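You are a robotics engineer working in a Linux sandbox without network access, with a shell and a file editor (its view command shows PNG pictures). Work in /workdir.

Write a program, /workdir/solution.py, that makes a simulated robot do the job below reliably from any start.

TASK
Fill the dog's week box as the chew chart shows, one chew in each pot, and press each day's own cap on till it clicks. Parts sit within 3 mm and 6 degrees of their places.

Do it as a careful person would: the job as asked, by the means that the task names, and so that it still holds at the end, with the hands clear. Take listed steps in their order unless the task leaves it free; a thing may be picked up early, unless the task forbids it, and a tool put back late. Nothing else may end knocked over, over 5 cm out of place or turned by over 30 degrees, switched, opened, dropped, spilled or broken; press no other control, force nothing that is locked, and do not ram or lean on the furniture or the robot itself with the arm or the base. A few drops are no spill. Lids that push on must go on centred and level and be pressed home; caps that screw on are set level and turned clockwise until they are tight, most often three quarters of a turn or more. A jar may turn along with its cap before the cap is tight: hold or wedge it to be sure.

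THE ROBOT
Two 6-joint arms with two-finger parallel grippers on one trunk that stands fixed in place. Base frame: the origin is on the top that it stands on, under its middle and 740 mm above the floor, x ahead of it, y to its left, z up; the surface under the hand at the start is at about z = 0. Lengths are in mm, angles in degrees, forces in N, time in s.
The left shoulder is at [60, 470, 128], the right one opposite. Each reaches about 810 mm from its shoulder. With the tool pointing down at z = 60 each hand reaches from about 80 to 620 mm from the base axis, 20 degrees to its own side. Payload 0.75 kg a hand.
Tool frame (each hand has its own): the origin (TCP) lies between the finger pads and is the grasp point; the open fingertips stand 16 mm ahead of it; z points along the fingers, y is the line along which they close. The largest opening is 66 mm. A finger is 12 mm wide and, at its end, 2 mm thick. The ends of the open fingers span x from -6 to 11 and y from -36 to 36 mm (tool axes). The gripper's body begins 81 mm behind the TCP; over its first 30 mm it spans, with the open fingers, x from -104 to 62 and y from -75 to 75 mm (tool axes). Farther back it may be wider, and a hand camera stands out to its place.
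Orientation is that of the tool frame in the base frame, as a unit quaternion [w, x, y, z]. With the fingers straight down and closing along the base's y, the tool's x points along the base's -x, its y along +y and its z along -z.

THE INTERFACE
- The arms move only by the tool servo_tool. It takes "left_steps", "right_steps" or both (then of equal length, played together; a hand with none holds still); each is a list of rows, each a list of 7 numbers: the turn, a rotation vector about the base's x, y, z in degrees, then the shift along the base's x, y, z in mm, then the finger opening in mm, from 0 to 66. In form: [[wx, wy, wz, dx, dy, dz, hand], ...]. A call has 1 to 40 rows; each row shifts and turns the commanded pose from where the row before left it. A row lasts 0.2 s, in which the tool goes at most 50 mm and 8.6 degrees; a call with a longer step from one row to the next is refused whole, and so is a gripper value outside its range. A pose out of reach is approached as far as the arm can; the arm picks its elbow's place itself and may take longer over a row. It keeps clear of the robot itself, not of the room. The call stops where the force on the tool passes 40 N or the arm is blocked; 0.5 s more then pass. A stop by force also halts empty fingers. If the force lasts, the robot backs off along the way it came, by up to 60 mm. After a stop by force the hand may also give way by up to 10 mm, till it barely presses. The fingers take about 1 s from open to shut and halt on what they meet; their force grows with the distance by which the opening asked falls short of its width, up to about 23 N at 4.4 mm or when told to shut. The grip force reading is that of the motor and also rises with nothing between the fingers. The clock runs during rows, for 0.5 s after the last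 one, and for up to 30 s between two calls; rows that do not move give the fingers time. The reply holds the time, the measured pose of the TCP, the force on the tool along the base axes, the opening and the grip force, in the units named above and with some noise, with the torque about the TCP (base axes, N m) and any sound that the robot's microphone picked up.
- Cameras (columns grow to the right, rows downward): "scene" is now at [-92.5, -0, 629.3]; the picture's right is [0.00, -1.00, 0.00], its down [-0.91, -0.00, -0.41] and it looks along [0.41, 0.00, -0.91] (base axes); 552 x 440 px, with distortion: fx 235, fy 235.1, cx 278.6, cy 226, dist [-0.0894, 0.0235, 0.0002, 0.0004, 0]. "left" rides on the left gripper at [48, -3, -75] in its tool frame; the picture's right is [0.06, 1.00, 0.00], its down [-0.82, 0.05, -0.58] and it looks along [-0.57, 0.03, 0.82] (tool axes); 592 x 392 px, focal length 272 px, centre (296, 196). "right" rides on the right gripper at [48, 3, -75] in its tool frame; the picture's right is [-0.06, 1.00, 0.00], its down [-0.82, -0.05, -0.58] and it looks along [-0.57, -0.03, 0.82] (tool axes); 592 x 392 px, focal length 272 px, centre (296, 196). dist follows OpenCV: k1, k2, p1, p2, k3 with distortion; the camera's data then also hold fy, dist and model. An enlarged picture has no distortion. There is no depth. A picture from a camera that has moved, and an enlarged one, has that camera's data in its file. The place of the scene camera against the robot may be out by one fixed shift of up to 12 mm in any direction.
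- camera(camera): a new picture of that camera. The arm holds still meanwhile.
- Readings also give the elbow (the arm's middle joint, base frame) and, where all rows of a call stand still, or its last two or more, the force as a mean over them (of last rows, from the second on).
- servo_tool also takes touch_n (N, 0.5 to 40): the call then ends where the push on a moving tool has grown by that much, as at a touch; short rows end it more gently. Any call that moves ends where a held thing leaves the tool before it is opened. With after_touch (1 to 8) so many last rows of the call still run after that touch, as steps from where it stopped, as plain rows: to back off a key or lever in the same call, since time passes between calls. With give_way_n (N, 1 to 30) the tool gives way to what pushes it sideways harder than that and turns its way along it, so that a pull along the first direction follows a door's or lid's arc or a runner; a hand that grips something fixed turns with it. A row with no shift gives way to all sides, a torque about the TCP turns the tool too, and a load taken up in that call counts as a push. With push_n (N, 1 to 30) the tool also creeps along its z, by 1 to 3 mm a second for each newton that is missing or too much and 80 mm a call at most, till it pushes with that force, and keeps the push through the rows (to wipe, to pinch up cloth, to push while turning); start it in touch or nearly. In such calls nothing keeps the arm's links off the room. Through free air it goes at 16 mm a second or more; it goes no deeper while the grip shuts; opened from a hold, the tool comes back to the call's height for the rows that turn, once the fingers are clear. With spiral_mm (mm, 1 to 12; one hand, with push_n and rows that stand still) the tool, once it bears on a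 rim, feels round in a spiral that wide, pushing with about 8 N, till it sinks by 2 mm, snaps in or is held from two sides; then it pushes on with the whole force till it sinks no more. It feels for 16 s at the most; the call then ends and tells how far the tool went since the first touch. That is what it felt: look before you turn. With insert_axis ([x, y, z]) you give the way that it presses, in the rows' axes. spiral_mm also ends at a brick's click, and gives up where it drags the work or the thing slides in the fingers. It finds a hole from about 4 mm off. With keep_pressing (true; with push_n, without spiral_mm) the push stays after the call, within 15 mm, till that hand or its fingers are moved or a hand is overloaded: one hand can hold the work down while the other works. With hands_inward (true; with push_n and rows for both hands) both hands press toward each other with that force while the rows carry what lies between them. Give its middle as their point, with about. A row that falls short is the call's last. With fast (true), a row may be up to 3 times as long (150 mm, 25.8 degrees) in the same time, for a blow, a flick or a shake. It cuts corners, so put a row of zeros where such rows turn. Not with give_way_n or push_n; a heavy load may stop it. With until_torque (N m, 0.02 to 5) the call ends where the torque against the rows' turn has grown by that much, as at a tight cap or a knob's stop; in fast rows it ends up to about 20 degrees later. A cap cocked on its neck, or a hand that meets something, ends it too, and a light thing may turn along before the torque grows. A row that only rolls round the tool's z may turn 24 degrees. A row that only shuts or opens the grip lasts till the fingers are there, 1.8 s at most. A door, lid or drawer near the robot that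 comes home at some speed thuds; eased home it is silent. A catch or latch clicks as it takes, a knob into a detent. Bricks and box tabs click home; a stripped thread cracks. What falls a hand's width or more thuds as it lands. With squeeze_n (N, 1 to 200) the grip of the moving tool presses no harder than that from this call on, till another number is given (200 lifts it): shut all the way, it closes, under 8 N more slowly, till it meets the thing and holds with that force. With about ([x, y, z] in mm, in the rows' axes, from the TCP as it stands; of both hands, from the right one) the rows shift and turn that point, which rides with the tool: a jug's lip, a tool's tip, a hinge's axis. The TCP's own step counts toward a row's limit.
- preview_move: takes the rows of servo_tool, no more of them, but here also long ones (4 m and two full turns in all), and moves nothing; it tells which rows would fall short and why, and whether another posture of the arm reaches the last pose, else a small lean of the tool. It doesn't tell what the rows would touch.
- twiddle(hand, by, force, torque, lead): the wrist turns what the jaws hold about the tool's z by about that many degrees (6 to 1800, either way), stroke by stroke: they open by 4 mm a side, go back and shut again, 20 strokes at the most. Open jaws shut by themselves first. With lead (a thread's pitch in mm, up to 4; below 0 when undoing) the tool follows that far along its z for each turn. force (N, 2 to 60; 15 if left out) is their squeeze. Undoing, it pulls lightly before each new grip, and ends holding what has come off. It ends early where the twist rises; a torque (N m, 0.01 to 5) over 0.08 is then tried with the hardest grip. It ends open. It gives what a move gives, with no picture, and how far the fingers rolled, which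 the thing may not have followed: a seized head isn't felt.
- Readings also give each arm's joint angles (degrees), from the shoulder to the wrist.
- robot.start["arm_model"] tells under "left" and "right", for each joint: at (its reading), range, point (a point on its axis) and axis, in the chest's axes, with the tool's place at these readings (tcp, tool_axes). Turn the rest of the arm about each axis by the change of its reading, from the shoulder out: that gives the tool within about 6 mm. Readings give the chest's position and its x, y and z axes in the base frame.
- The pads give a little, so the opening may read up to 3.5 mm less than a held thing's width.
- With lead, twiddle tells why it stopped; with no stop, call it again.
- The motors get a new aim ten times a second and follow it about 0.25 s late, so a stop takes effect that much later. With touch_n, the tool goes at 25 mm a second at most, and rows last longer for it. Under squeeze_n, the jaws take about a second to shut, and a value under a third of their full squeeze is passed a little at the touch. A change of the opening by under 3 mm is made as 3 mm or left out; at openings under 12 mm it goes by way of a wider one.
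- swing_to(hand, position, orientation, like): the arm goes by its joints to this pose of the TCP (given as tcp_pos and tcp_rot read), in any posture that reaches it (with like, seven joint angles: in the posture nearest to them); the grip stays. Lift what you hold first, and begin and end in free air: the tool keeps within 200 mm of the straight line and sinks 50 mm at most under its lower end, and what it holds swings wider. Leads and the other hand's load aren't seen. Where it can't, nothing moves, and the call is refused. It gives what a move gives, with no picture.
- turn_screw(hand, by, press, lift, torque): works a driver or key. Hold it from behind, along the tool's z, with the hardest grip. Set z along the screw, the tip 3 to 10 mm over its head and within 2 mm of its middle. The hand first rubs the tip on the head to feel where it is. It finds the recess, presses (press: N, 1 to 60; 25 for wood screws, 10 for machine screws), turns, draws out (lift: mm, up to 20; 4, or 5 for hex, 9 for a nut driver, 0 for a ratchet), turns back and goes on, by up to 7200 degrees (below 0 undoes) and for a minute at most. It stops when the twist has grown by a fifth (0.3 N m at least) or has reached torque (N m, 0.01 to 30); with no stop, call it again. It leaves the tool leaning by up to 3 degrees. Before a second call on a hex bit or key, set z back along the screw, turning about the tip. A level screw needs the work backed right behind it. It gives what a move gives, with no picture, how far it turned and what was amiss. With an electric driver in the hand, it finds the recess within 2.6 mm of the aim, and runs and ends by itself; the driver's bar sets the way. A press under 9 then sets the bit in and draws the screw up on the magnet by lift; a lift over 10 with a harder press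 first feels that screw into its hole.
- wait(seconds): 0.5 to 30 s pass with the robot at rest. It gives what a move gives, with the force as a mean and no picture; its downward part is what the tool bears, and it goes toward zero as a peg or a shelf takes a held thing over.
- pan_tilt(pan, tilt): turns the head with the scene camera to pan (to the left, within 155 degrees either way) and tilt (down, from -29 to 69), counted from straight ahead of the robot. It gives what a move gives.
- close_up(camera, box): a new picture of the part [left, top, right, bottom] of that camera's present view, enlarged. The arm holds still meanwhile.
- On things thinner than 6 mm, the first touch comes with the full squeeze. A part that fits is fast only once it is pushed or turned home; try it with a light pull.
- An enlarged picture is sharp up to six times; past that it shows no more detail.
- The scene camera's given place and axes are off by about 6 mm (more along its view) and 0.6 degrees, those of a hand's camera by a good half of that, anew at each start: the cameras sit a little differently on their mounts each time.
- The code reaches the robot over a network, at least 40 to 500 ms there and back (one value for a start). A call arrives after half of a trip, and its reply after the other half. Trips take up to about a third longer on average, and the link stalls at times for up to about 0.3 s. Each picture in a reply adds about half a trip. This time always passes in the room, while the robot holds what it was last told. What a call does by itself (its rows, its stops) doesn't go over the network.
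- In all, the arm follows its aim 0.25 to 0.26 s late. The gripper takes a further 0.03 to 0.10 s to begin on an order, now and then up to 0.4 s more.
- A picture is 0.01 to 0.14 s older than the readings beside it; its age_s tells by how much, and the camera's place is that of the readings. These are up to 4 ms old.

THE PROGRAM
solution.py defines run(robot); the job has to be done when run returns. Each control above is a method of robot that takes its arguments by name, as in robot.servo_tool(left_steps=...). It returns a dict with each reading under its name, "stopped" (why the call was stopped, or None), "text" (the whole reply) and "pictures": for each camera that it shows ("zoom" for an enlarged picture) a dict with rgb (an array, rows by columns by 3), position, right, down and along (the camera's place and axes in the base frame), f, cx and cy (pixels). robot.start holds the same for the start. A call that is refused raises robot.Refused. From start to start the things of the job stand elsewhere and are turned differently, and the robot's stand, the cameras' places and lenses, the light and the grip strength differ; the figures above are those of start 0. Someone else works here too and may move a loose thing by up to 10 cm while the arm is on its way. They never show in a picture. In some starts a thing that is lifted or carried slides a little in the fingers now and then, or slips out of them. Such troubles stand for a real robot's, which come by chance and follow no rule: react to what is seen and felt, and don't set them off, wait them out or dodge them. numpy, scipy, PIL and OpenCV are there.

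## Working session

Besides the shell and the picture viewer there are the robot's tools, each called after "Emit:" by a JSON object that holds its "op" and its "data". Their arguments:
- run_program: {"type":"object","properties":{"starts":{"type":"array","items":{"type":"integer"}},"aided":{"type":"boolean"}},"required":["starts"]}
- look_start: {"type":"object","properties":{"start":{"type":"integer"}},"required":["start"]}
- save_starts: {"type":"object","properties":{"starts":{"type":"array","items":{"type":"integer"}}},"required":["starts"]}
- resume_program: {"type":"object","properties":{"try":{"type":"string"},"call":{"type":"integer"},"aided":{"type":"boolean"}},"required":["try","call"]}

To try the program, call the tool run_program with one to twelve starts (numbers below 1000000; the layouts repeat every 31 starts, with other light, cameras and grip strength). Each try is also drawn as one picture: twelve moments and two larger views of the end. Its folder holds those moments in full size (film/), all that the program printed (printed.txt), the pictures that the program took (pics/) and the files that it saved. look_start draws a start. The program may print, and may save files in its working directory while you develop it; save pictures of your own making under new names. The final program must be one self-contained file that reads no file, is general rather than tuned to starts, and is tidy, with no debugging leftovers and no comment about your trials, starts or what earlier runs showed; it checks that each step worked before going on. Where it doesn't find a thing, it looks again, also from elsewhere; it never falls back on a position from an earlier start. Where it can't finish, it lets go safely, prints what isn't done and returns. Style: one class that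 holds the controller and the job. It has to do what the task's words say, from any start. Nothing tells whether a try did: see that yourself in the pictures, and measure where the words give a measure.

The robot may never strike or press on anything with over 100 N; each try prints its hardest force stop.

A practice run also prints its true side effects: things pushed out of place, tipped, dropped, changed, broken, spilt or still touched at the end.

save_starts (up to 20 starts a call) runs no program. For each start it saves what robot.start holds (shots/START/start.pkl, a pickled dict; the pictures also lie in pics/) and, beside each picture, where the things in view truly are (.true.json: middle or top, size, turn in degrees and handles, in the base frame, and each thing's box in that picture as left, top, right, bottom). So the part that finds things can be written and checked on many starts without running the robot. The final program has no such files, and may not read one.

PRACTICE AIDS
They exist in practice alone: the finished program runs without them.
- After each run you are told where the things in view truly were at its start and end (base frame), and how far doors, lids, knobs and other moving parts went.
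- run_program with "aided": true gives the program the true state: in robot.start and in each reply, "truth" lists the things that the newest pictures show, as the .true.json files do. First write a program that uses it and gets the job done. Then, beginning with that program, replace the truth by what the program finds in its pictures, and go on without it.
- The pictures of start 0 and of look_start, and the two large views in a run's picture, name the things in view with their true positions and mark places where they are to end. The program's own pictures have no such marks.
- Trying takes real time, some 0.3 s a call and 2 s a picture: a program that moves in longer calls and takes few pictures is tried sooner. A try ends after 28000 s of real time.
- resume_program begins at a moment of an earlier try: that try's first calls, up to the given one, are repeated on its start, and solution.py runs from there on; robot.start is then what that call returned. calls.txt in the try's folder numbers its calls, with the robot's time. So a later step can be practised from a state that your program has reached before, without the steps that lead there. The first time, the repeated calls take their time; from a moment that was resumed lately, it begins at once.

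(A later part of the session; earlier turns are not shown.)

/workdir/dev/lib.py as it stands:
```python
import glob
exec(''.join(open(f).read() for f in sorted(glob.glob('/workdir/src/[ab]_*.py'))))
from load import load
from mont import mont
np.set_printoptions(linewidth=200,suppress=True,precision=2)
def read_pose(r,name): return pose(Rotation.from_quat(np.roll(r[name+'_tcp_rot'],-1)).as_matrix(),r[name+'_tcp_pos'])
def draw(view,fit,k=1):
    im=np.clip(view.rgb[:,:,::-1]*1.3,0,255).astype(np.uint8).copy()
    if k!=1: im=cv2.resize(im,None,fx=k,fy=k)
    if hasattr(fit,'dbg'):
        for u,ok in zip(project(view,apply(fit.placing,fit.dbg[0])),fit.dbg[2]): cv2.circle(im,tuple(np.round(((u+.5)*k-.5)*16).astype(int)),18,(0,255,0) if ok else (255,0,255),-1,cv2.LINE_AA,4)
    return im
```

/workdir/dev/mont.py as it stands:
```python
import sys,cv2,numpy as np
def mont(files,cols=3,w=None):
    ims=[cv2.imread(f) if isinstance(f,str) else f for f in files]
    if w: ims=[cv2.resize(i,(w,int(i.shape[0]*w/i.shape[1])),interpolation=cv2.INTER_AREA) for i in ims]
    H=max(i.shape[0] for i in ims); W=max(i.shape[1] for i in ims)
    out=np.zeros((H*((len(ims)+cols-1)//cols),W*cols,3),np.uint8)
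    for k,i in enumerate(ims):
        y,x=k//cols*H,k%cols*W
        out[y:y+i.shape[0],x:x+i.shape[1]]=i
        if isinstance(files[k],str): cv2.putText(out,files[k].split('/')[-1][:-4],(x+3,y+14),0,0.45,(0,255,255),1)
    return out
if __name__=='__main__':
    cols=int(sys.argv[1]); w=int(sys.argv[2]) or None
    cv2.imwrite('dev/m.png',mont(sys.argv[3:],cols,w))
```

```bash
cd /workdir && sed -n 1,340p src/c_job.py
```

```text
# ---------------------------------------------------------------- the controller and the job

def require(condition, trouble):
    if not condition:
        raise RuntimeError(trouble)


def make_arm(start, name):
    model, tool = start["arm_model"][name], read_pose(start, name)
    points = np.array(model["point"])
    arm = SimpleNamespace(name=name, side=1 if name == "left" else -1, shoulder=points[1] + start["chest position"],
                          links=np.linalg.norm(np.diff([points[1], points[3], points[5], model["tcp"]], axis=0), axis=1))
    # The commanded pose and what each joint's command needs on top of the angle that it is to read.
    arm.command, arm.bias = pose(tool_axes(0), tool[:3, 3] + (0, 0, 6)), np.zeros(6)
    arm.drive_doubt = np.diag(np.r_[3, 3, 6, np.full(3, 0.2 * DEG), np.full(6, 0.4 * DEG)] ** 2)
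    # The errors of the six joint readings, then the scene camera's shift in x and y.
    arm.offsets, arm.offset_doubt = np.zeros(8), np.diag(np.r_[JOINT_DOUBT, 10, 10] ** 2)
    arm.given_mount = arm.mount = inv(tool) @ picture_pose(start["pictures"][name])
    arm.gains, arm.finger_shifts = white_balance(start["pictures"][name]), []
    arm.opening, arm.held, arm.grasp, arm.lean, arm.parked, arm.sighted = 66.0, None, None, 0.0, False, False
    return arm


def make_thing(kind, colour, place):
    return SimpleNamespace(kind=kind, colour=colour, pose=place, name="week box" if kind == "box" else f"{colour} {kind}")


class WeekBoxJob:
    """Surveys the table, does one step with the hand camera's help, and surveys again.

    A step that does not work raises RuntimeError; the hand then lets go safely and the step is planned anew.
    """

    def __init__(self, robot):
        self.robot = robot
        self.arms = [make_arm(robot.start, name) for name in ("left", "right")]
        self.box = self.chart = self.dish = None
        self.menu, self.loose, self.phantoms = [None] * 7, [], []
        self.filled, self.capped, self.clicked = set(), set(), set()
        self.clicks = 0
        self.note(robot.start)

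    # ------------------------------------------------------------ moving the soft joints

    def note(self, reply):
        self.reply = reply
        self.clicks += "snap" in str(reply.get("heard"))
        for arm in self.arms:
            arm.q = inverse(arm, read_pose(reply, arm.name))
            arm.width = reply[arm.name + "_gripper_width"]

    def send(self, arm, aims, **options):
        """Command these joint angles, one after the other."""
        rows = []
        for aim in aims:
            tool = forward(arm, aim)
            turn = turn_of(tool[:3, :3] @ arm.command[:3, :3].T) / DEG
            shift = tool[:3, 3] - arm.command[:3, 3]
            count = int(max(np.linalg.norm(turn) / 8.4, np.linalg.norm(shift) / 49)) + 1
            rows += [[*map(float, turn / count), *map(float, shift / count), float(arm.opening)]] * count
            arm.command = tool
        arm.parked = False
        for first in range(0, len(rows), 40):
            self.note(self.robot.servo_tool(**{arm.name + "_steps": rows[first:first + 40]}, **options))
            if self.reply["stopped"]:
                arm.command = forward(arm, arm.q)
                arm.drive_doubt = arm.drive_doubt + np.diag(np.r_[np.full(3, 4), np.full(3, DEG), np.zeros(6)] ** 2)
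                break

    def aim(self, arm, q, way=0):
        """The command that brings the joints to q when they come this way; with no way it keeps them there."""
        return q + sag(q) + arm.bias + way * FRICTION

    def learn(self, arm, aim, way, doubt, travel):
        """Learn, from where the joints have come to rest, where the command lies and what they need."""
        arm.drive_doubt = arm.drive_doubt + np.diag(np.r_[np.zeros(6), np.full(6, (0.03 * DEG) ** 2 + (0.006 * travel) ** 2)])
        slopes = np.c_[-np.linalg.inv(point_slopes(arm, aim)), np.eye(6)]
        gain = arm.drive_doubt @ slopes.T @ np.linalg.inv(slopes @ arm.drive_doubt @ slopes.T + np.diag(doubt ** 2))
        step = gain @ (aim - self.aim(arm, arm.q, way))
        arm.drive_doubt = arm.drive_doubt - gain @ slopes @ arm.drive_doubt
        arm.command = pose(rot(step[3:6]) @ arm.command[:3, :3], arm.command[:3, 3] + step[:3])
        arm.bias = arm.bias + step[6:]

    def follow(self, arm, path, learn=True):
        """Go through these joint readings and come to rest at the last."""
        way, run, aims, start = np.zeros(6), np.zeros(6), [], arm.q
        for before, q in zip([start, *path], path):
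            moving = np.abs(q - before) > 0.01 * DEG
            run = np.where(moving & (np.sign(q - before) != way), 0, run) + q - before
            way = np.where(moving, np.sign(q - before), way)
            if not aims:
                aims.append(self.aim(arm, before, 0.8 * way))
            aims.append(self.aim(arm, q, way))
        self.send(arm, aims + aims[-1:] * 4 + [self.aim(arm, path[-1])])
        travel = np.abs(path[-1] - start).sum()
        drift = (0.02 * DEG) ** 2 + min(0.004 * travel, 0.2 * DEG) ** 2
        arm.offset_doubt = arm.offset_doubt + np.diag(np.r_[np.full(6, drift), 0, 0])
        require(not self.reply["stopped"], f"the {arm.name} arm stopped: {self.reply['stopped']}")
        if learn:
            self.learn(arm, aims[-1], way, np.where(way, 0.08 * DEG + 0.1 * FRICTION, 2 * FRICTION + DEG), travel)

    def tool(self, arm, q=None):
        """Where the tool truly is, now or at these readings."""
        return pose(place=(*arm.offsets[6:], 0)) @ forward(arm, (arm.q if q is None else q) + arm.offsets[:6])

    def joints(self, arm, tool):
        """The readings at which the tool truly has this pose."""
        return inverse(arm, pose(place=(*-arm.offsets[6:], 0)) @ tool) - arm.offsets[:6]

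    def slopes(self, arm, point):
        return point_slopes(arm, arm.q + arm.offsets[:6], point)

    def move(self, arm, last):
        """Go to these readings along a straight line, slowing toward its end."""
        ends = [forward(arm, q)[:3, 3] for q in (arm.q, last)]
        count = int(max(np.linalg.norm(ends[1] - ends[0]) / 20, np.abs(last - arm.q).max() / (6 * DEG))) + 1
        shares = np.r_[np.arange(1, count), count - 0.4, count - 0.1, count] / count
        self.follow(arm, [inverse(arm, pose(forward(arm, arm.q + share * (last - arm.q))[:3, :3],
                                            ends[0] + share * (ends[1] - ends[0]))) for share in shares])

    def lift(self, arm, height, learn=True):
        """Raise or lower the hand by the shoulder alone, while friction holds all other joints still."""
        turn = height / self.slopes(arm, GRIP)[2, 1]
        shares = np.linspace(0, 1, int(abs(turn) / (0.6 * DEG)) + 2)[1:]
        self.follow(arm, [arm.q + np.eye(6)[1] * share * turn for share in shares], learn)

    def rise(self, arm, z):
        """Take the grip point straight up to z, or by the shoulder where the arm is stretched."""
        height = z - apply(self.tool(arm), GRIP)[2]
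        if height > 8 and arm.q[2] < 60 * DEG:
            self.lift(arm, height)
        elif height > 8:
            self.move(arm, self.joints(arm, pose(place=(0, 0, height)) @ self.tool(arm)))

    def hover(self, arm, goal, height):
        """Go to where the shoulder alone can lower the tool to the goal."""
        q = self.joints(arm, goal)
        self.move(arm, q - np.eye(6)[1] * height / np.hypot(*(goal[:3, 3] - arm.shoulder)[:2]))

    def line_up(self, arm, point, target, tolerance):
        """Steer a point of the tool over a target, for the shoulder to lower it; returns how far it has to go.

        point and target are asked anew after each correction, so they may look again.
        """
        for tries_left in range(6, -1, -1):
            goal, held = target(), point()
            q = arm.q.copy()
            for _ in range(2):
                slopes = point_slopes(arm, q + arm.offsets[:6], held)[:3]
                q[1] += (goal - apply(self.tool(arm, q), held))[2] / slopes[2, 1]
            miss = goal - apply(self.tool(arm, q), held)
            _log('line_up', miss[:2])  # DEV
            if np.linalg.norm(miss) < tolerance * (1 if tries_left > 2 else 1.5) or not tries_left:
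                require(np.linalg.norm(miss) < 3 * tolerance, f"the {arm.name} hand does not get to its place")
                return apply(self.tool(arm), held)[2] - goal[2]
            joints = [0, 1, 2] if np.linalg.norm(miss) > 3 else [1, 3, 4] if np.sin(q[4]) > 0.5 else [0, 1, 4]
            q[joints] += np.linalg.solve(slopes[:, joints], miss)
            self.follow(arm, [np.r_[q[0], arm.q[1], q[2:]]])

    def lower(self, arm, point, z, learn=True):
        """Bring a point of the tool to the height z by the shoulder."""
        for _ in range(3):
            height = z - apply(self.tool(arm), point)[2]
            if abs(height) < 1.2:
                break
            self.lift(arm, height, learn)

    def push(self, arm, point, force):
        """Press straight down with this force at a point of the tool."""
        torques = self.slopes(arm, point)[2] * -force
        aim = self.aim(arm, arm.q, np.tanh(torques / STIFFNESS / FRICTION * 4))
        first = inverse(arm, arm.command)
        self.send(arm, [first + share * (aim + torques / STIFFNESS - first) for share in (0.33, 0.67, 1, 1, 1)])

    def relax(self, arm):
        self.send(arm, [self.aim(arm, arm.q)] * 2)

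    def grip(self, arm, opening, **options):
        arm.opening = float(np.clip(opening, 0, 66))
        self.send(arm, [inverse(arm, arm.command)] * 2, **options)

    # ------------------------------------------------------------ seeing with the hand's camera

    def hand_view(self, arm, points=None):
        """A picture from the hand, enlarged round these world points, with the camera's true pose."""
        if points is None:
            picture = self.robot.camera(camera=arm.name)["pictures"][arm.name]
        else:
            plain = make_view(self.robot.start["pictures"][arm.name], arm.gains)
            pixels = project(plain, apply(inv(self.tool(arm) @ arm.mount), points))
            half = np.minimum(max(np.ptp(pixels, axis=0) / plain.size) * plain.size / 2 + (18, 12), plain.size / 2)
            middle = np.clip((pixels.max(0) + pixels.min(0)) / 2, half, plain.size - half)
            box = [int(edge) for edge in np.r_[middle - half, middle + half]]
            picture = self.robot.close_up(camera=arm.name, box=box)["pictures"]["zoom"]
        view = make_view(picture, arm.gains)
        if points is None and not arm.held and arm.width > 20:
            self.find_mount(arm, view)
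        view.pose = self.tool(arm) @ arm.mount
        view.covers = [apply(inv(arm.mount), finger_shape(side, arm.width - 1)) for side in (-1, 1)]
        return view

    def find_mount(self, arm, view):
        """Refine where the camera sits against the fingertips that it sees."""
        arm.finger_shifts = arm.finger_shifts[-20:] + [find_fingers(view, inv(arm.given_mount), arm.width)]
        shifts, trust = (np.array(column) for column in zip(*arm.finger_shifts))
        agree = trust / (1 + ((shifts[:, None] - shifts) ** 2).sum(2)) ** 2
        weights = agree[(agree.sum(1) * trust ** 0.5).argmax()]
        middle = weights @ shifts / weights.sum()
        weights = trust / (1 + ((shifts - middle) ** 2).sum(1) / 2) ** 2
        arm.mount = arm.given_mount @ pose(place=-weights @ shifts / weights.sum())

    def parts(self, thing, placing=None):
        if thing.kind == "box":
            return box_parts(inv(placing)[:3, 3], self.capped)
        return [(cap_shape() if thing.kind == "cap" else chew_shape(thing.colour), thing.colour)]

    def locate(self, arm, thing, view, reach=0.0):
        """Fit a standing thing in a hand's view; this refines both its place and the arm's offsets."""
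        covers = view.covers + ([apply(inv(arm.mount) @ arm.grasp, self.parts(arm.held)[0][0])] if arm.held else [])
        expected = placing = inv(view.pose) @ thing.pose
        parts = self.parts(thing, placing)
        own = np.r_[np.full(2, 6 if reach > 5 else 1.5), 0.2, 0.1 * DEG, 0.1 * DEG, (1.5 if reach else 0.3) * DEG]
        if reach:
            sides = CHEWS[thing.colour][0] if thing.kind == "chew" else None
            turns = np.arange(-180, 180, 45) / sides if sides else (-3, 0, 3) if thing.kind == "box" else (0,)
            placing = best_shift(view, parts, placing, covers, reach, np.array(turns) * DEG)
        if thing.kind == "chew":
            expected, own[5] = expected @ pose(rot_z(yaw_of(inv(expected) @ placing))), 10 * DEG
        slopes = np.c_[self.slopes(arm, apply(inv(self.tool(arm)), thing.pose[:3, 3])), np.eye(6)[:, :2]]
        slopes = -np.kron(np.eye(2), (view.pose @ expected)[:3, :3].T) @ slopes
        spread = slopes @ arm.offset_doubt @ slopes.T + np.diag(own ** 2)
        fit = fit_outline(view, parts, placing, expected, spread, covers, (10, 6, 4, 3) if reach else (6, 4, 3))
        if fit.share < 0.5:
            return False
        gain = arm.offset_doubt @ slopes.T @ np.linalg.inv(spread)
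        arm.offsets = arm.offsets + gain @ step_of(inv(expected) @ fit.placing)
        arm.offset_doubt = arm.offset_doubt - gain @ (spread - np.linalg.inv(np.linalg.inv(spread) + fit.weight)) @ gain.T
        view.pose = self.tool(arm) @ arm.mount
        thing.pose = level_pose(view.pose @ fit.placing, thing.pose[2, 3])
        return True

    def locate_held(self, arm, view):
        """Fit the held thing in a hand's view; this refines how it sits between the fingers."""
        expected, parts = inv(arm.mount) @ arm.grasp, self.parts(arm.held)
        spread = np.diag(np.r_[2, 2, 1.5, 1.5 * DEG, 1.5 * DEG, 5 * DEG] ** 2)
        fit = fit_outline(view, parts, expected, expected, spread, view.covers, (10, 6, 4, 3))
        if fit.share < 0.7:
            slid = best_shift(view, parts, expected, view.covers, 10, (0,))
            again = fit_outline(view, parts, slid, expected, spread * 9, view.covers, (16, 10, 6, 4, 3))
            fit = again if again.share > fit.share + 0.1 else fit
        if fit.share > 0.5:
            arm.grasp = arm.mount @ fit.placing
        return fit.share > 0.5

    def holds(self, arm):
        least, most = HOLDS[arm.held.kind].widths
        return least < arm.width < most

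    def look(self, arm, thing, reach=0.0, enlarged=False):
        """Find a thing, and what the hand holds, in a new picture from the hand."""
        view = self.hand_view(arm, apply(thing.pose, self.parts(thing)[0][0] * (1.7, 1.7, 1)) if enlarged else None)
        if arm.held:
            require(self.holds(arm), f"the {arm.held.name} has left the fingers")
            require(self.locate_held(arm, view) or arm.held.kind == "chew", f"the {arm.held.name} sits askew in the fingers")
        require(self.locate(arm, thing, view, reach) or not reach and self.locate(arm, thing, view, 10),
                f"the {thing.name} is not where it was")
        arm.sighted = True
        return view

    def chew_in_pot(self, view, day):
        return chew_shown(view, apply(self.box.pose, np.vstack([ring(r, 29, 12, pot_middle(day)) for r in (2, 5, 8)])))

    def cap_is_seated(self, view, day):
        """Whether the day's cap lies level and centred on its pot."""
        expected = inv(view.pose) @ self.box.pose @ pose(place=pot_middle(day, CAP_SEAT + 0.5))
        spread = np.diag(np.r_[2, 2, 2, 5 * DEG, 5 * DEG, DEG] ** 2)
        fit = fit_outline(view, [(cap_shape(), DAYS[day])], expected, expected, spread, view.covers, (10, 6, 4, 3))
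        off = inv(expected) @ fit.placing
        _log('seat', day, off[:3, 3], tilt_of(off) / DEG, fit.share)  # DEV
        return fit.share > 0.5 and np.linalg.norm(off[:3, 3]) < 2.5 and tilt_of(off) < 5 * DEG

    # ------------------------------------------------------------ seeing with the scene camera

    def scene_view(self):
        tiles = [self.robot.close_up(camera="scene", box=[left, top, left + 240, top + 200])["pictures"]["zoom"]
                 for top in (16, 200) for left in (0, 156, 312)]
        picture = join_tiles(tiles)
        return make_view(picture, white_balance(picture))

    def survey(self):
        """Find the box, the chart, the dish and the loose caps and chews, with both arms out of the way."""
        for arm in self.arms:
            self.park(arm)
        view = self.scene_view()
        box, chart = find_box(view, self.capped), find_chart(view)
        self.chart = self.chart if chart is None else chart
        require(box is not None, "the week box is not to be seen")
        require(self.chart is not None, "the chew chart is not to be seen")
        self.box = make_thing("box", "wood", box)
        self.menu = [known or read for known, read in zip(self.menu, read_chart(view, self.chart))]
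        self.capped = {day for day in range(7) if self.cap_on_pot(view, day)}
        covers = [apply(box, np.vstack([points for points, _ in box_parts(np.zeros(3), self.capped)]) * (1.02, 1.08, 1)),
                  apply(self.chart, chart_parts()[0][0])]
        above = from_above(view, (360, -20), (400, 640), 10, [apply(inv(view.pose), points) for points in covers])
        dish = find_dish(above)
        self.dish = self.dish if dish is None else dish
        self.loose = []
        wanted = Counter([DAYS[day] for day in range(7) if day not in self.capped])
        wanted.update(self.menu[day] for day in range(7) if day not in self.filled and self.menu[day])
        for colour in sorted(wanted, key=lambda colour: (colour in CHEWS, colour == "joint")):
            spots = [spot for spot in find_spots(above, colour) if not self.explained(spot, colour)]
            self.loose += [make_thing("chew" if colour in CHEWS else "cap", colour, pose(place=(*spot[:2], self.floor(spot))))
                           for spot in spots[:wanted[colour]]]
        _surveyed(self, view)  # DEV

    def cap_on_pot(self, view, day):
        top = np.vstack([ring(r, CAP_SEAT + HEIGHT, 16, pot_middle(day)) for r in (12, 16)])
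        tints = sample(view.tints, project(view, apply(inv(view.pose) @ self.box.pose, top))[None])[0]
        return likeness(tints, DAYS[day]).mean() > 0.45

    def explained(self, spot, colour):
        """Whether a spot of colour belongs to a thing already found, or has proved to be nothing."""
        return any(np.hypot(*(spot - thing.pose[:3, 3])[:2]) < (32 if thing.kind == "cap" else 14) for thing in self.loose)

    def floor(self, place):
        on_dish = self.dish is not None and (np.abs(apply(inv(self.dish), place)[:2]) < DISH_HALF).all()
        return DISH_FLOOR if on_dish else 0.0

    # ------------------------------------------------------------ planning

    def obstacles(self, arm, target=None, pot=None):
        """All that the hand has to keep off when it works on the target thing or on a day's pot."""
        shift = np.r_[arm.offsets[6:], 0]
        found = [post(shift, 53, 25, 4), post(shift - (20, 0, 0), 28, 600, 8), post(shift, 2000, -8, 1)]
        for other in self.arms:
            found += [post(other.shoulder + shift, 108, 20, 4), post(other.shoulder + shift, 72, 170, 8)]
        if self.chart is not None:
            slope, half = 1 / np.tan(CHART_LEAN), (CHART_SIZE[0] / 2, CHART_DEPTH / 2)
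            found.append(block(self.chart @ pose(place=(0, half[1], 0)), half, 5, 2 + half[1] * slope, 8, slope))
        return np.array(found + self.low_things(target, pot))
```

```bash
cd /workdir && sed -n 340,700p src/c_job.py; cat dev/build.sh; cat dev/full.py; cat dev/rec.py
```

```text
        return np.array(found + self.low_things(target, pot))

    def low_things(self, target=None, pot=None):
        found = [post(thing.pose[:3, 3], CAP_RADIUS if thing.kind == "cap" else 10, thing.pose[2, 3] + HEIGHT, 3)
                 for thing in self.loose if thing is not target]
        if self.dish is not None and not (target and self.floor(target.pose[:3, 3])):
            found.append(block(self.dish, DISH_HALF, 10, 12, 3))
        if self.box:
            found.append(block(self.box.pose, BOARD_HALF, 4, BOARD_TOP, 3))
            found += [post(apply(self.box.pose, pot_middle(day)), *((CAP_RADIUS, 45) if day in self.capped else (POT_RADIUS, POT_TOP)), 2)
                      for day in range(7) if day != pot]
        return found

    def effort(self, arm, stance, opening, obstacles):
        """How near a stance comes to obstacles and to the ends of the joints' ranges."""
        tool = stance_pose(stance)
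        q = self.joints(arm, tool)
        strain = np.exp(np.minimum(np.maximum(JOINT_RANGE[0] - q, q - JOINT_RANGE[1]) / JOINT_MARGIN, 5)).sum()
        if strain > 3:
            return TOO_TIGHT * strain
        room = np.maximum(*gaps(apply(tool, hand_points(round(opening))), obstacles)).min(1) / obstacles[:, 8]
        return TOO_TIGHT * (strain + np.exp(-max(room.min(), -5)))

    def stances(self, arm, place, opening, obstacles, yaws=YAWS, leans=LEANS):
        """For each lean that works, the cost and stance of the best way to have the grip point at a place."""
        bearing, best = np.arctan2(*(place - arm.shoulder)[1::-1]), {}
        for lean in leans:
            for roll in wrap(np.asarray(yaws) - bearing):
                stance = np.r_[place, bearing + roll, lean]
                effort = self.effort(arm, stance, opening, obstacles)
                if effort < TOO_TIGHT:
                    effort = max(effort, self.effort(arm, at_height(stance, CARRY_HEIGHT), opening, obstacles))
                cost = effort + (lean / (24 * DEG)) ** 2 + 0.15 * roll ** 2
                if effort < TOO_TIGHT and cost < best.get(lean, (np.inf,))[0]:
                    best[lean] = (cost, stance)
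        return best

    def grips(self, arm, thing, place=None, **choices):
        """The ways to hold a thing, where it stands or with its foot at another place."""
        hold = HOLDS[thing.kind]
        foot = thing.pose[:3, 3] if place is None else place
        return self.stances(arm, foot + (0, 0, hold.height), hold.opening, self.obstacles(arm, thing), **choices)

    def pot_stances(self, arm, day, z, opening):
        place = apply(self.box.pose, pot_middle(day, z))
        return self.stances(arm, place, opening, self.obstacles(arm, pot=day), YAWS + yaw_of(self.box.pose))

    def cheapest(self, picks, puts):
        """The best carry, given each arm's ways to pick a thing and to put it: cost, arm and both stances."""
        carries = [(pick[lean][0] + put[lean][0], arm, pick[lean][1], put[lean][1])
                   for arm, pick, put in zip(self.arms, picks, puts) for lean in pick if lean in put]
        return min(carries, key=lambda carry: carry[0], default=(np.inf, None, None, None))

    def free_spots(self, near, count):
        """Places on the bare mat with room round them, spread out and the nearest first."""
        grid = np.array([(x, y, 0.0) for x in range(120, 481, 20) for y in range(-400, 401, 20)])
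        room = gaps(grid, np.delete(self.obstacles(self.arms[0]), 2, 0))[0].min(0)
        spots = []
        for spot in grid[np.argsort(np.linalg.norm(grid - near, axis=1) - 4 * np.minimum(room, 70))]:
            if len(spots) < count and room[(grid == spot).all(1)] > 48 and all(np.linalg.norm(spot - other) > 55 for other in spots):
                spots.append(spot)
        return spots

    def plan(self, things, day):
        """Which of these things to take toward the day's pot, and how: straight there or first to the mat."""
        hold = HOLDS[things[0].kind]
        puts = [self.pot_stances(arm, day, CAP_SEAT + 1 + hold.height, hold.opening - 8) for arm in self.arms]
        picks = [[self.grips(arm, thing) for arm in self.arms] for thing in things]
        plans = [(*self.cheapest(pick, puts), thing, True) for thing, pick in zip(things, picks)]
        if min(plan[0] for plan in plans) > 3:
            for spot in self.free_spots((250, 0, 0), 12):
                there = [self.grips(arm, things[0], spot, yaws=YAWS[::2]) for arm in self.arms]
                onward = 3 + self.cheapest(there, puts)[0]
                for thing, pick in zip(things, picks):
                    cost, *carry = self.cheapest(pick, there)
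                    plans.append((cost + onward, *carry, thing, False))
        best = min(plans, key=lambda plan: plan[0])
        _log('plan', day, things[0].name, best[0], best[1] and best[1].name, best[2], best[3], best[5])  # DEV
        require(np.isfinite(best[0]), f"no hand can take the {things[0].name} to its pot")
        return best[1:]

    def route(self, arm, goal, day=None):
        """Stances on a clear way to the goal that takes a held thing over the bare mat where it can."""
        def unwound(stance):
            bearing = np.arctan2(*(stance[:3] - arm.shoulder)[1::-1])
            return np.r_[stance[:3], bearing + wrap(stance[3] - bearing), stance[4]]

        def spaced(corners):
            pace = 24 if arm.held else 36
            legs = [np.linspace(first, last, int(max(np.linalg.norm((last - first)[:3]) / pace,
                                                     np.linalg.norm((last - first)[3:]) / (7 * DEG))) + 2)[1:]
                    for first, last in zip(corners, corners[1:])]
            return np.vstack(legs)

        start, goal = unwound(stance_of(self.tool(arm))), unwound(goal)
        ends = [[goal]] + [[goal + np.r_[side * self.box.pose[:3, 1], 0, 0], goal] for side in (-65, 55) if day is not None]
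        stops = [[]]
        for bearing in np.arange(-100, 41, 20) * arm.side * DEG:
            for radius in (270, 360, 450):
                place = arm.shoulder[:2] + rot_z(bearing)[:2, 0] * radius
                stops += [[np.r_[place, (start[2] + goal[2]) / 2, yaw, 0]] for yaw in (start[3], (start[3] + goal[3]) / 2, goal[3])]
        obstacles, below = self.obstacles(arm, arm.held), np.array(self.low_things(arm.held))
        paths = [spaced([start, *stop, *end]) for stop in stops for end in ends]
        costs = [0.1 * len(path) + (0.4 * (gaps(path, below)[0].min(0) < 15).sum() if arm.held else 0) for path in paths]
        opening = max(arm.width, arm.opening)
        least = max(self.effort(arm, stance, opening, obstacles) for stance in (start, goal))
        best = (np.inf, None)
        for number in np.argsort(costs):
            if costs[number] + 2 * least >= best[0] - 0.2:
                break
            worst = least
            for stance in paths[number]:
                worst = max(worst, self.effort(arm, stance, opening, obstacles))
                if costs[number] + 2 * worst >= best[0] or worst > max(TOO_TIGHT, least + 1):
                    break
            else:
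                best = (costs[number] + 2 * worst, paths[number])
        require(best[1] is not None, f"the {arm.name} hand has no clear way")
        _log('route', len(best[1]), 'cost %.1f least %.1f' % (best[0], least))  # DEV
        return best[1]

    def travel(self, arm, goal, day=None):
        path = [self.joints(arm, stance_pose(stance)) for stance in self.route(arm, goal, day)]
        before = ([arm.q] + path)[-2]
        self.follow(arm, path[:-1] + [before + share * (path[-1] - before) for share in (0.6, 0.9, 1)])

    def park(self, arm):
        if not arm.parked:
            self.rise(arm, LOOK_HEIGHT)
            outward = arm.side * 30 * DEG
            arm.opening = HOLDS["cap"].opening
            self.travel(arm, np.r_[arm.shoulder + rot_z(outward) @ (240, 0, 62), outward, 0])
            if not arm.finger_shifts:
                self.hand_view(arm)
            arm.parked = True

    def approach(self, arm, stance, thing):
        """Bring the empty hand over a stance and find the thing from there."""
        self.park(self.arms[arm is self.arms[0]])
        if not arm.sighted:
            self.travel(arm, at_height(stance, LOOK_HEIGHT + 20))
            self.look(arm, thing, 34)
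        self.travel(arm, at_height(stance, LOOK_HEIGHT if thing.kind == "cap" else CARRY_HEIGHT))
        return self.look(arm, thing, 20)

    # ------------------------------------------------------------ handling things

    def pick(self, arm, thing, stance):
        hold = HOLDS[thing.kind]
        arm.opening = hold.opening
        self.approach(arm, stance, thing)

        def over(height):
            return np.r_[thing.pose[:3, 3] + (0, 0, hold.height + height), stance[3:]]
        self.move(arm, self.joints(arm, stance_pose(over(26))))
        self.look(arm, thing, 4, enlarged=True)
        if thing.kind == "chew" and CHEWS[thing.colour][2] < CHEWS[thing.colour][1] / 2:
            sides = CHEWS[thing.colour][0]
            flats = self.grips(arm, thing, yaws=yaw_of(thing.pose) + np.arange(sides) * 2 * np.pi / sides, leans=stance[4:])
            if flats:
                stance = flats[stance[4]][1]
                if abs(wrap(stance[3] - stance_of(self.tool(arm))[3])) > 50 * DEG:
                    self.rise(arm, CARRY_HEIGHT)
                    self.travel(arm, at_height(stance, CARRY_HEIGHT))
                self.move(arm, self.joints(arm, stance_pose(over(20))))
                self.look(arm, thing, 4, enlarged=True)
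        self.hover(arm, stance_pose(over(0)), 8)
        self.line_up(arm, lambda: GRIP, lambda: over(0)[:3], 1.2)
        self.lower(arm, GRIP, over(0)[2])
        _log('at grip', apply(inv(self.tool(arm)), over(0)[:3]) - GRIP)  # DEV
        self.grip(arm, 0, squeeze_n=hold.squeeze)
        arm.held, arm.lean, arm.grasp = thing, stance[4], inv(self.tool(arm)) @ thing.pose
        arm.grasp[1, 3] = 0
        require(self.holds(arm), f"the fingers missed the {thing.name}")
        self.rise(arm, CARRY_HEIGHT)
        require(self.holds(arm), f"the {thing.name} has left the fingers")

    def holding(self, arm, stance, place):
        """The tool's pose near a stance that has the held thing upright with its foot at a place."""
        axes = tool_axes(*stance[3:])
        turn = np.cross(axes @ arm.grasp[:3, 2], (0, 0, 1))
        axes = rot(turn * min(1, 12 * DEG / (np.linalg.norm(turn) + 1e-9))) @ axes
        return pose(axes, place - axes @ arm.grasp[:3, 3])

    def release(self, arm, gap):
        """Open by a gap and go clear above what was held."""
        self.grip(arm, arm.width + gap, squeeze_n=200)
        arm.held = None
        self.lift(arm, 26)

    def set_down(self, arm, stance):
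        self.travel(arm, at_height(stance, CARRY_HEIGHT))
        self.locate_held(arm, self.hand_view(arm))
        self.hover(arm, self.holding(arm, stance, np.r_[stance[:2], 0]), 10)
        self.lower(arm, arm.grasp[:3, 3], 0.5, learn=False)
        self.release(arm, 14)

    def over_pot(self, arm, day, z, tolerance):
        """Line the held thing up for the shoulder to lower its foot to the height z in the pot's middle."""
        def target():
            self.look(arm, self.box)
            return apply(self.box.pose, pot_middle(day, z))
        return self.line_up(arm, lambda: arm.grasp[:3, 3], target, tolerance)

    def bring(self, arm, day, stance, z, height):
        """Carry the held thing to hover over its place at the height z in the day's pot."""
        self.travel(arm, at_height(stance, CARRY_HEIGHT), day)
        self.look(arm, self.box, 20)
        self.hover(arm, self.holding(arm, stance, apply(self.box.pose, pot_middle(day, z))), height)

    def put_in_pot(self, arm, day, stance):
        self.bring(arm, day, stance, 28, 18)
        self.over_pot(arm, day, 30, 1.0)
        self.lower(arm, arm.grasp[:3, 3], 28)
        _log('at release', apply(inv(self.box.pose) @ self.tool(arm), arm.grasp[:3, 3]) - pot_middle(day, 0))  # DEV
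        self.release(arm, 8)
        self.grip(arm, HOLDS["chew"].opening)
        require(self.chew_in_pot(self.look(arm, self.box), day) == self.menu[day], f"no chew shows in {DAYS[day]}'s pot")
        self.filled.add(day)

    def put_on_pot(self, arm, day, stance):
        self.bring(arm, day, stance, 40, 10)
        self.over_pot(arm, day, 42, 1.0)
        clicks = self.clicks
        for _ in range(3):
            self.lower(arm, arm.grasp[:3, 3], 39.5)
            self.lift(arm, -self.over_pot(arm, day, POT_TOP - 0.5, 0.5) - 5.5, learn=False)
            self.look(arm, self.box)
            cap = pose(place=-pot_middle(day, 0)) @ inv(self.box.pose) @ self.tool(arm) @ arm.grasp
            _log('engaged', cap[:3, 3], tilt_of(cap) / DEG)  # DEV
            if self.clicks > clicks or cap[2, 3] < POT_TOP - 3 and tilt_of(cap) < 6 * DEG:
                break
        else:
            raise RuntimeError(f"the {DAYS[day]} cap does not go over its pot")
        self.release(arm, 14)
        self.capped.add(day)
        if self.clicks > clicks:
            self.clicked.add(day)

    def press(self, day):
        """Press the cap that lies on the day's pot with the shut fingertips till it clicks."""
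        top = CAP_SEAT + HEIGHT + 1
        ways = [(cost + (arm.parked or abs(wrap(stance[3] - stance_of(self.tool(arm))[3])) / 2), arm, stance) for arm in self.arms
                for cost, stance in self.pot_stances(arm, day, top + 5, 6).values()]
        require(ways, f"no hand reaches {DAYS[day]}'s pot")
        _, arm, stance = min(ways, key=lambda way: way[0])
        arm.opening = HOLDS["cap"].opening
        require(self.cap_is_seated(self.approach(arm, stance, self.box), day), f"the {DAYS[day]} cap lies askew")
        self.grip(arm, 6, squeeze_n=200)
        point, axes = TIP + (np.clip(stance[4] / DEG, -4, 4), 0, 0), tool_axes(*stance[3:])

        def target():
            self.look(arm, self.box)
            return apply(self.box.pose, pot_middle(day, top))
        self.hover(arm, pose(axes, apply(self.box.pose, pot_middle(day, top)) - axes @ point), 9)
        self.lift(arm, -self.line_up(arm, lambda: point, target, 1.2), learn=False)
        clicks = self.clicks
        for force in range(8, 44, 4):
            self.push(arm, point, force)
            _log('push', force, apply(inv(self.box.pose) @ self.tool(arm), point) - pot_middle(day, 0), self.reply[arm.name + '_force'])  # DEV
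            if self.clicks > clicks or self.reply["stopped"]:
                break
        self.relax(arm)
        self.lift(arm, 25, learn=False)
        require(self.clicks > clicks, f"the {DAYS[day]} cap does not click")
        self.clicked.add(day)

    def recover(self):
        """Set down what a hand still holds and bring the hands up."""
        for arm in self.arms:
            if arm.held and self.holds(arm):
                self.rise(arm, CARRY_HEIGHT)
                ways = [way for spot in self.free_spots(apply(self.tool(arm), GRIP), 8)
                        for way in self.grips(arm, arm.held, spot, leans=[arm.lean]).values()]
                require(ways, f"there is no room to set the {arm.held.name} down")
                self.set_down(arm, min(ways, key=lambda way: way[0])[1])
            elif arm.held:
                self.grip(arm, arm.width + 10, squeeze_n=200)
                arm.held = None

    # ------------------------------------------------------------ the job

    def fetch(self, colour, day, put):
        things = [thing for thing in self.loose if thing.colour == colour]
        require(things, f"no loose {colour} {'chew' if colour in CHEWS else 'cap'} is to be seen")
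        arm, pick, place, thing, direct = self.plan(things, day)
        self.pick(arm, thing, pick)
        if direct:
            put(arm, day, place)
        else:
            self.set_down(arm, place)
        self.loose = [other for other in self.loose if other is not thing]

    def fill(self, day):
        require(self.menu[day], f"the chart's row for {DAYS[day]} is not to be read")
        self.fetch(self.menu[day], day, self.put_in_pot)

    def close(self, day):
        if day not in self.capped:
            self.fetch(DAYS[day], day, self.put_on_pot)
        if day in self.capped - self.clicked:
            self.press(day)

    def next_step(self, setbacks):
        """All chews come first, then the caps, from the right arm outward; a step that failed waits its turn."""
        days = sorted(range(7), key=lambda day: np.linalg.norm(apply(self.box.pose, pot_middle(day)) - self.arms[1].shoulder))
        for action, due in ((self.fill, set(days) - self.filled), (self.close, self.filled - (self.clicked & self.capped))):
            steps = [(action, day) for day in days if day in due and setbacks[action, day] < 6]
            if steps:
                return min(steps, key=lambda step: setbacks[step] // 2)
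        return None

    def work(self):
        self.note(self.robot.pan_tilt(pan=0, tilt=60))
        setbacks = Counter()
        for _ in range(80):
            step = None
            try:
                self.recover()
                self.survey()
                step = self.next_step(setbacks)
                if step is None:
                    break
                step[0](step[1])
            except (RuntimeError, self.robot.Refused) as trouble:
                print(f"Trying again: {trouble}.")
                _log('TROUBLE', trouble)  # DEV
                setbacks[step] += 1
                if setbacks[None] > 8:
                    break
        undone = [f"{DAYS[day]}'s {'cap' if day in self.filled else 'chew and cap'}" for day in range(7) if day not in self.clicked]
        print("Not done: " + ", ".join(undone) + "." if undone else "The week box is filled and closed.")


def run(robot):
    WeekBoxJob(robot).work()
#!/bin/bash
# dev/build.sh [extra dev files]; with none, the final program (lines marked DEV are left out)
cd /workdir
if [ $# -gt 0 ]; then cat src/[a-c]_*.py dev/rec.py "$@" > solution.py
else cat src/[a-c]_*.py | grep -v '# DEV$' > solution.py; fi
python3 -m py_compile solution.py && wc -l solution.py
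def run(robot):
    robot=_Rec(robot);t=_time.time();job=WeekBoxJob(robot)
    try: job.work()
    except Exception: log('CRASH',_tb.format_exc());print(_tb.format_exc()[-600:])
    finally: log('END calls',len(robot.log),'real',_time.time()-t,'sim',job.reply['time_s']);robot.save();_pk.dump(_FITS,open('fits.pkl','wb'))

import pickle as _pk, os as _os, time as _time, traceback as _tb
_OUT=open('dev.txt','w')
np.set_printoptions(linewidth=220,suppress=True,precision=2)
def _log(*a): print(f'[{len(_R.log)-1}]',*[round(float(x),2) if isinstance(x,(float,np.floating)) else x for x in a],file=_OUT,flush=True)
log=_log
class _Rec:
    def __init__(s,robot):
        global _R; _R=s
        s._r=robot; s.start=robot.start; s.Refused=robot.Refused; s.log=[('start',{},s._strip(robot.start),'')]; s.tag=''; s.truth={}; s.now=[]; s._t(robot.start)
    def _t(s,r):
        if r.get('truth'): s.now=r['truth']; s.truth.update({t['name']:t for t in r['truth']})
    def _strip(s,r):
        r=dict(r); r['pictures']={c:{k:v for k,v in p.items() if k!='rgb'} for c,p in r.get('pictures',{}).items()}; return r
    def __getattr__(s,n):
        f=getattr(s._r,n)
        def g(**k):
            r=f(**k); s.log.append((n,k,s._strip(r),s.tag)); s._t(r)
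            if r.get('stopped'): log('STOPPED',r['stopped'])
            if r.get('heard'): log('SOUND',r['heard'])
            if n=='servo_tool':
                for l in r.get('text','').split('\n'):
                    if ':' not in l[:28] and l.strip() and 'joints allow' not in l: log('TEXT',l[:200])
            return r
        return g
    def save(s): _pk.dump(s.log,open('log.pkl','wb'))
_fit=fit_outline;_N=[0];_FITS=[]
def fit_outline(view,parts,*a,**k):
    _DBG[:]=[];f=_fit(view,parts,*a,**k);n=len(_R.log)-1;_N[0]+=1;_R.fit=f
    if view.size[0]>1000: return f
    _FITS.append((n,view.pose,parts[0][1],a,f))
    im=(255*np.clip(view.rgb[:,:,::-1]/230,0,1)**.7).astype(np.uint8).copy()
    if _DBG:
        for u,ok in zip(project(view,apply(f.placing,_DBG[0])),_DBG[2]): cv2.circle(im,tuple(np.round(u*16).astype(int)),16,(0,255,0) if ok else (255,0,255),-1,cv2.LINE_AA,4)
    cv2.putText(im,f'{n} {parts[0][1]} {f.share:.2f}',(4,18),0,.6,(0,255,255),2)
    cv2.imwrite(f'fit_{n:04d}_{_N[0]:04d}.jpg',im,[1,80]);log('fit',parts[0][1],f.share)
    return f
def _surveyed(s,view):
    n=len(_R.log)-1;im=np.clip(view.rgb[:,:,::-1],0,255).astype(np.uint8).copy()
    for t in s.loose:
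        u=project(view,apply(inv(view.pose),t.pose[:3,3]+(0,0,10))).astype(int);cv2.putText(im,t.colour[:3],tuple(u+(12,-12)),0,.5,(0,255,255),1)
    cv2.imwrite(f'sv_{n:04d}.jpg',im,[1,85])
    log('SURVEY box',s.box.pose[:2,3],yaw_of(s.box.pose)/DEG,'pots',''.join((s.chew_in_pot(view,d) or '-')[0] for d in range(7)),'filled',sorted(s.filled),'capped',sorted(s.capped),'loose',' '.join('%s(%d,%d)'%(t.colour[:3],*t.pose[:2,3]) for t in s.loose))
```

```bash
cd /workdir && grep -l spiral dev/*.py; grep -l push_n dev/*.py; grep -E "engaged|TROUBLE|seat|SOUND|STOPPED" runs/011_start0/dev.txt | cut -c1-120; echo; grep -E "engaged|TROUBLE|seat|SOUND|STOPPED" runs/011_start1/dev.txt | cut -c1-120; cat dev/jd.py
```

```text
[258] engaged [ 0.37 -0.48 31.75] 0.97
[262] seat 6 [-0.65 -0.3   0.93] 2.34 0.79
[270] SOUND snap
[302] engaged [ 0.61 -0.28 30.96] 1.21
[306] seat 5 [-0.06 -0.14  1.29] 2.27 0.74
[315] SOUND snap
[342] engaged [ 0.53 -0.41 31.94] 0.81
[346] seat 4 [-0.12 -0.47  1.39] 2.0 0.59
[353] SOUND snap
[387] engaged [-0.23  0.03 33.96] 0.16
[393] engaged [-0.04 -0.07 32.06] 0.37
[397] seat 3 [ 0.12 -0.47  1.28] 1.39 0.51
[404] SOUND snap
[440] engaged [ 0.63 -0.25 31.36] 1.62
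[444] seat 2 [ 0.2  -0.02  1.48] 0.59 0.89
[451] SOUND snap
[499] engaged [-1.01  0.77 34.73] 1.4
[513] engaged [-0.28  0.38 33.69] 1.73
[520] engaged [ 0.08 -0.55 35.8 ] 2.06
[520] TROUBLE the monday cap does not go over its pot
[566] engaged [ 0.25 -0.35 33.62] 1.68
[575] engaged [-0.2  -0.22 33.2 ] 2.15
[592] engaged [ 0.82 -0.51 34.6 ] 3.36
[592] TROUBLE the monday cap does not go over its pot
[631] engaged [ 0.73  0.24 30.88] 1.29
[635] seat 0 [0.18 0.22 1.47] 1.75 0.86
[647] STOPPED stopped in row 5 (right hand): the force on the tool passed its limit at 40 N (the readings are from after
[647] SOUND snap
[677] engaged [-0.58  0.09 32.07] 1.14
[681] seat 1 [ 0.03 -0.16  1.45] 0.87 0.62
[689] SOUND snap
[698] TROUBLE the week box is not to be seen
[704] TROUBLE the week box is not to be seen
[710] TROUBLE the week box is not to be seen
[716] TROUBLE the week box is not to be seen
[722] TROUBLE the week box is not to be seen
[728] TROUBLE the week box is not to be seen
[734] TROUBLE the week box is not to be seen
[740] TROUBLE the week box is not to be seen
[746] TROUBLE the week box is not to be seen

[76] TROUBLE the skin chew is not where it was
[92] TROUBLE the skin chew is not where it was
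[317] engaged [ 0.51  0.46 30.03] 0.23
[321] seat 6 [-0.12  0.03  0.99] 1.13 0.71
[328] SOUND snap
[358] TROUBLE the friday cap sits askew in the fingers
[394] engaged [-4.51  0.38 24.54] 2.94
[398] seat 5 [-1.91 -0.69 -0.47] 5.89 0.73
[398] TROUBLE the friday cap lies askew
[424] TROUBLE the thursday cap sits askew in the fingers
[454] TROUBLE the thursday cap sits askew in the fingers
[485] TROUBLE the wednesday cap sits askew in the fingers
[515] TROUBLE the wednesday cap sits askew in the fingers
[553] engaged [ 0.11  0.19 35.5 ] 0.43
[561] engaged [-0.67 -0.23 31.31] 0.9
[565] seat 2 [ 0.05 -0.37  1.12] 0.79 0.86
[575] SOUND snap
[603] engaged [ 0.2   0.34 30.42] 2.87
[607] seat 1 [-0.17  0.03  0.33] 3.86 0.73
[618] SOUND snap
[684] engaged [-1.09  0.1  31.51] 2.52
[688] seat 0 [-0.32 -0.05  0.73] 1.97 0.8
[695] SOUND snap
[706] seat 5 [-0.56 -0.44  0.53] 0.82 0.67
[714] SOUND snap
[740] TROUBLE the thursday cap sits askew in the fingers
[774] TROUBLE the thursday cap sits askew in the fingers
[803] TROUBLE the wednesday cap sits askew in the fingers
[829] TROUBLE the wednesday cap sits askew in the fingers
[857] TROUBLE the thursday cap sits askew in the fingers
[888] TROUBLE the thursday cap sits askew in the fingers
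[920] TROUBLE the wednesday cap sits askew in the fingers
[951] TROUBLE the wednesday cap sits askew in the fingers
from lib import *
import pickle
from scipy.optimize import least_squares
exec(open('src/c_job.py').read())
def calls(d,name):
    L=load(d,False);st=dict(L[0][2]);st['pictures']={name:dict(st['pictures'][name],rgb=np.full((30,30,3),(56,72,65),np.uint8))};arm=make_arm(st,name)
    C=arm.command.copy();q=inverse(arm,read_pose(st,name));out=[]
    for n,(c,k,r,_) in enumerate(L):
        if c not in('servo_tool','wait','pan_tilt'): continue
        q1=inverse(arm,read_pose(r,name))
        if name+'_steps' in k:
            if r['stopped']: break
            Cs=[C]
            for row in k[name+'_steps']: C=pose(rot(np.array(row[:3])*DEG)@C[:3,:3],C[:3,3]+row[3:6]);Cs.append(C)
            w=np.r_[r[name+'_force'],1000*np.array(r[name+'_ft_torque'])]
            out.append(SimpleNamespace(n=n,Cs=Cs,q0=q,q=q1,tau=point_slopes(arm,q1).T@w/1000,t=r['time_s'],open=k[name+'_steps'][-1][6],w=w))
        q=q1
    return arm,out
def shifted(C,x): return pose(rot(x[3:6]*DEG)@C[:3,:3],C[:3,3]+x[:3])
def grav(q):
    a=q[...,1];b=a+q[...,2];c=np.sin(b)*np.cos(q[...,4])+np.cos(b)*np.sin(q[...,4])*np.cos(q[...,3])
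    return np.stack([np.ones_like(a),np.sin(a),np.sin(b),c],-1)
if __name__=='__main__':
  for d in ('runs/011_start0','runs/011_start1'):
    for name in ('left','right'):
        arm,O=calls(d,name);Q=np.array([o.q for o in O]);TA=np.array([o.tau for o in O]);G=grav(Q)
        def res(x,show=False):
            D=(np.array([inverse(arm,shifted(o.Cs[-1],x)) for o in O])-Q)/DEG;R=[]
            for j in range(6):
                A=np.c_[TA[:,j],G if j in(1,2,4) else G[:,:1]];c=np.linalg.lstsq(A,D[:,j],rcond=None)[0];R.append(D[:,j]-A@c)
                if show: print('  j',j,'deg/Nm, gravity',c,'res %.3f'%R[-1].std(),'sd of d %.3f'%D[:,j].std(),'tau sd %.2f'%TA[:,j].std())
            return np.r_[np.concatenate(R),x/[30,30,30,1,1,1]]
        x=least_squares(res,np.zeros(6),loss='soft_l1',f_scale=.2,max_nfev=8).x;print(d,name,len(O),x);res(x,True)
```

```bash
cd /workdir && cat dev/tr.py dev/load.py dev/lib.py; ls runs/011_start1/pics | head -5; ls runs/011_start1/pics | wc -l; grep -E "fit (mon|tue|wed|thu|fri|sat|sun)" runs/011_start1/dev.txt | awk '{printf "%s%s:%s ", $1, substr($3,1,3), $4}' | cut -c1-2500
```

```text
# montage of the last fit pictures before each trouble: tr.py rundir... [k per trouble]
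import sys,glob,cv2,re
sys.path.insert(0,'dev');from mont import mont
ims=[];K=int(sys.argv[1]);seen=set()
for d in sys.argv[2:]:
    F=sorted(glob.glob(d+'/fit_*.jpg'))
    for l in open(d+'/dev.txt'):
        if 'TROUBLE' in l and 'to be seen' not in l:
            n=int(l[1:].split(']')[0]);key=(d,l.split('TROUBLE')[1])
            if key in seen: continue
            seen.add(key);print(d[5:],l.strip())
            for f in [f for f in F if int(f.split('fit_')[1][:4])<=n][-K:]:
                im=cv2.imread(f);cv2.putText(im,d.split('start')[1],(4,40),0,.6,(0,255,255),2);ims.append(im)
cv2.imwrite('dev/m.png',mont(ims[:16],4 if len(ims)>6 else 3,480 if len(ims)>6 else 592))
import pickle,glob,cv2,os
def load(d,pics=True):
    L=pickle.load(open(d+'/log.pkl','rb'))
    if not pics: return L
    F=sorted(glob.glob(d+'/pics/*.png'),key=lambda f:int(os.path.basename(f).split('_')[0]))
    st=[f for f in F if os.path.basename(f).startswith('000_')]; F=[f for f in F if f not in st]
    n=sum(len(l[2]['pictures']) for l in L[1:]); F=F[len(F)-n:]
    for c,p in L[0][2]['pictures'].items():
        f=f'{d}/pics/000_{c}.png'
        if os.path.exists(f): p['rgb']=cv2.imread(f)[:,:,::-1].copy()
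    for l in L[1:]:
        for c,p in l[2]['pictures'].items():
            f=F.pop(0); assert f.endswith(f'_{c}.png'),(f,c); p['rgb']=cv2.imread(f)[:,:,::-1].copy(); p['file']=f
    return L
import glob
exec(''.join(open(f).read() for f in sorted(glob.glob('/workdir/src/[ab]_*.py'))))
from load import load
from mont import mont
np.set_printoptions(linewidth=200,suppress=True,precision=2)
def read_pose(r,name): return pose(Rotation.from_quat(np.roll(r[name+'_tcp_rot'],-1)).as_matrix(),r[name+'_tcp_pos'])
def draw(view,fit,k=1):
    im=np.clip(view.rgb[:,:,::-1]*1.3,0,255).astype(np.uint8).copy()
    if k!=1: im=cv2.resize(im,None,fx=k,fy=k)
    if hasattr(fit,'dbg'):
        for u,ok in zip(project(view,apply(fit.placing,fit.dbg[0])),fit.dbg[2]): cv2.circle(im,tuple(np.round(((u+.5)*k-.5)*16).astype(int)),18,(0,255,0) if ok else (255,0,255),-1,cv2.LINE_AA,4)
    return im
000_left.json
000_left.png
000_right.json
000_right.png
000_scene.json
808
[297]sat:0.89 [299]sat:0.94 [305]sat:0.68 [305]sat:0.68 [307]sat:0.63 [307]sat:0.64 [309]sat:0.8 [311]sat:0.73 [313]sat:0.72 [315]sat:0.68 [315]sat:0.68 [317]sat:0.63 [317]sat:0.62 [321]sat:0.71 [340]fri:0.76 [342]fri:0.77 [348]fri:0.66 [348]fri:0.68 [350]fri:0.65 [350]fri:0.62 [352]fri:0.62 [352]fri:0.63 [354]fri:0.58 [354]fri:0.62 [356]fri:0.56 [356]fri:0.45 [358]fri:0.49 [358]fri:0.53 [361]fri:0.78 [375]fri:0.74 [377]fri:0.83 [384]fri:0.69 [384]fri:0.65 [386]fri:0.69 [386]fri:0.72 [390]fri:0.56 [390]fri:0.55 [392]fri:0.55 [392]fri:0.51 [394]fri:0.38 [394]fri:0.6 [398]fri:0.73 [408]thu:0.89 [410]thu:0.82 [416]thu:0.7 [418]thu:0.63 [418]thu:0.6 [420]thu:0.61 [420]thu:0.67 [422]thu:0.56 [422]thu:0.58 [424]thu:0.43 [424]thu:0.47 [427]thu:0.78 [441]thu:0.94 [443]thu:0.8 [449]thu:0.68 [449]thu:0.68 [451]thu:0.55 [451]thu:0.59 [454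]thu:0.38 [454]thu:0.4 [457]thu:0.8 [471]wed:0.69 [473]wed:0.79 [481]wed:0.65 [481]wed:0.67 [483]wed:0.61 [483]wed:0.59 [485]wed:0.41 [485]wed:0.44 [488]wed:0.77 [503]wed:0.77 [505]wed:0.81 [511]wed:0.55 [511]wed:0.53 [513]wed:0.56 [513]wed:0.53 [515]wed:0.46 [515]wed:0.48 [518]wed:0.97 [532]tue:0.97 [534]tue:0.84 [540]tue:0.83 [542]tue:0.91 [544]tue:0.89 [547]tue:0.8 [549]tue:0.86 [551]tue:0.88 [553]tue:0.84 [555]tue:0.88 [557]tue:0.89 [559]tue:0.84 [561]tue:0.84 [565]tue:0.86 [587]mon:0.86 [589]mon:0.87 [595]mon:0.9 [597]mon:0.86 [599]mon:0.99 [601]mon:0.94 [603]mon:0.94 [607]mon:0.73 [630]sun:0.73 [632]sun:0.75 [638]sun:0.76 [652]sun:0.79 [654]sun:0.75 [660]sun:0.67 [660]sun:0.71 [662]sun:0.87 [664]sun:0.77 [666]sun:0.69 [666]sun:0.76 [668]sun:0.72 [670]sun:0.79 [672]sun:0.84 [674]sun:0.83 [676]sun:0.84 [678]sun:0.85 [680]sun:0.87 [682]sun:0.84 [684]sun:0.87 [688]sun:0.8 [706]fri:0.67 [726]thu:0.82 [728]thu:0.82 [734]thu:0.7 [734]thu:0.66 [736]thu:0.55 [736]thu:0.53 [740]thu:0.47 [740]thu:0.46 [743]thu:0.7 [743]thu:0.74 [757]thu:0.84 [759]thu:0.82 [766]thu:0.74 [768]thu:0.52 [768]thu:0.55 [770]thu:0.54 [770]thu:0.38 [772]thu:0.51 [772]thu:0.42 [774]thu:0.38 [774]thu:0.47 [777]thu:0.9 [791]wed:0.74 [793]wed:0.82 [799]wed:0.59 [799]wed:0.59 [801]wed:0.7 [803]wed:0.47 [803]wed:0.32 [806]wed:0.92 [820]wed:0.76 [822]wed:0.77 [829]wed:0.5 [829]wed:0.51 [831]wed:0.89 [845]thu:0.79 [847]thu:0.79 [853]thu:0.54 [853]thu:0.6 [855]thu:0.61 [855]thu:0.61 [857]thu:0.44 [857]thu:0.41 [860]thu:0.77 [875]thu:0.8 [877]thu:0.8 [883]thu:0.67 [883]thu:0.67 [885]thu:0.61 [885]thu:0.59 [888]thu:0.46 [888]thu:0.35 [891]thu:0.8 [906]wed:0.73 [908]wed:0.77
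```

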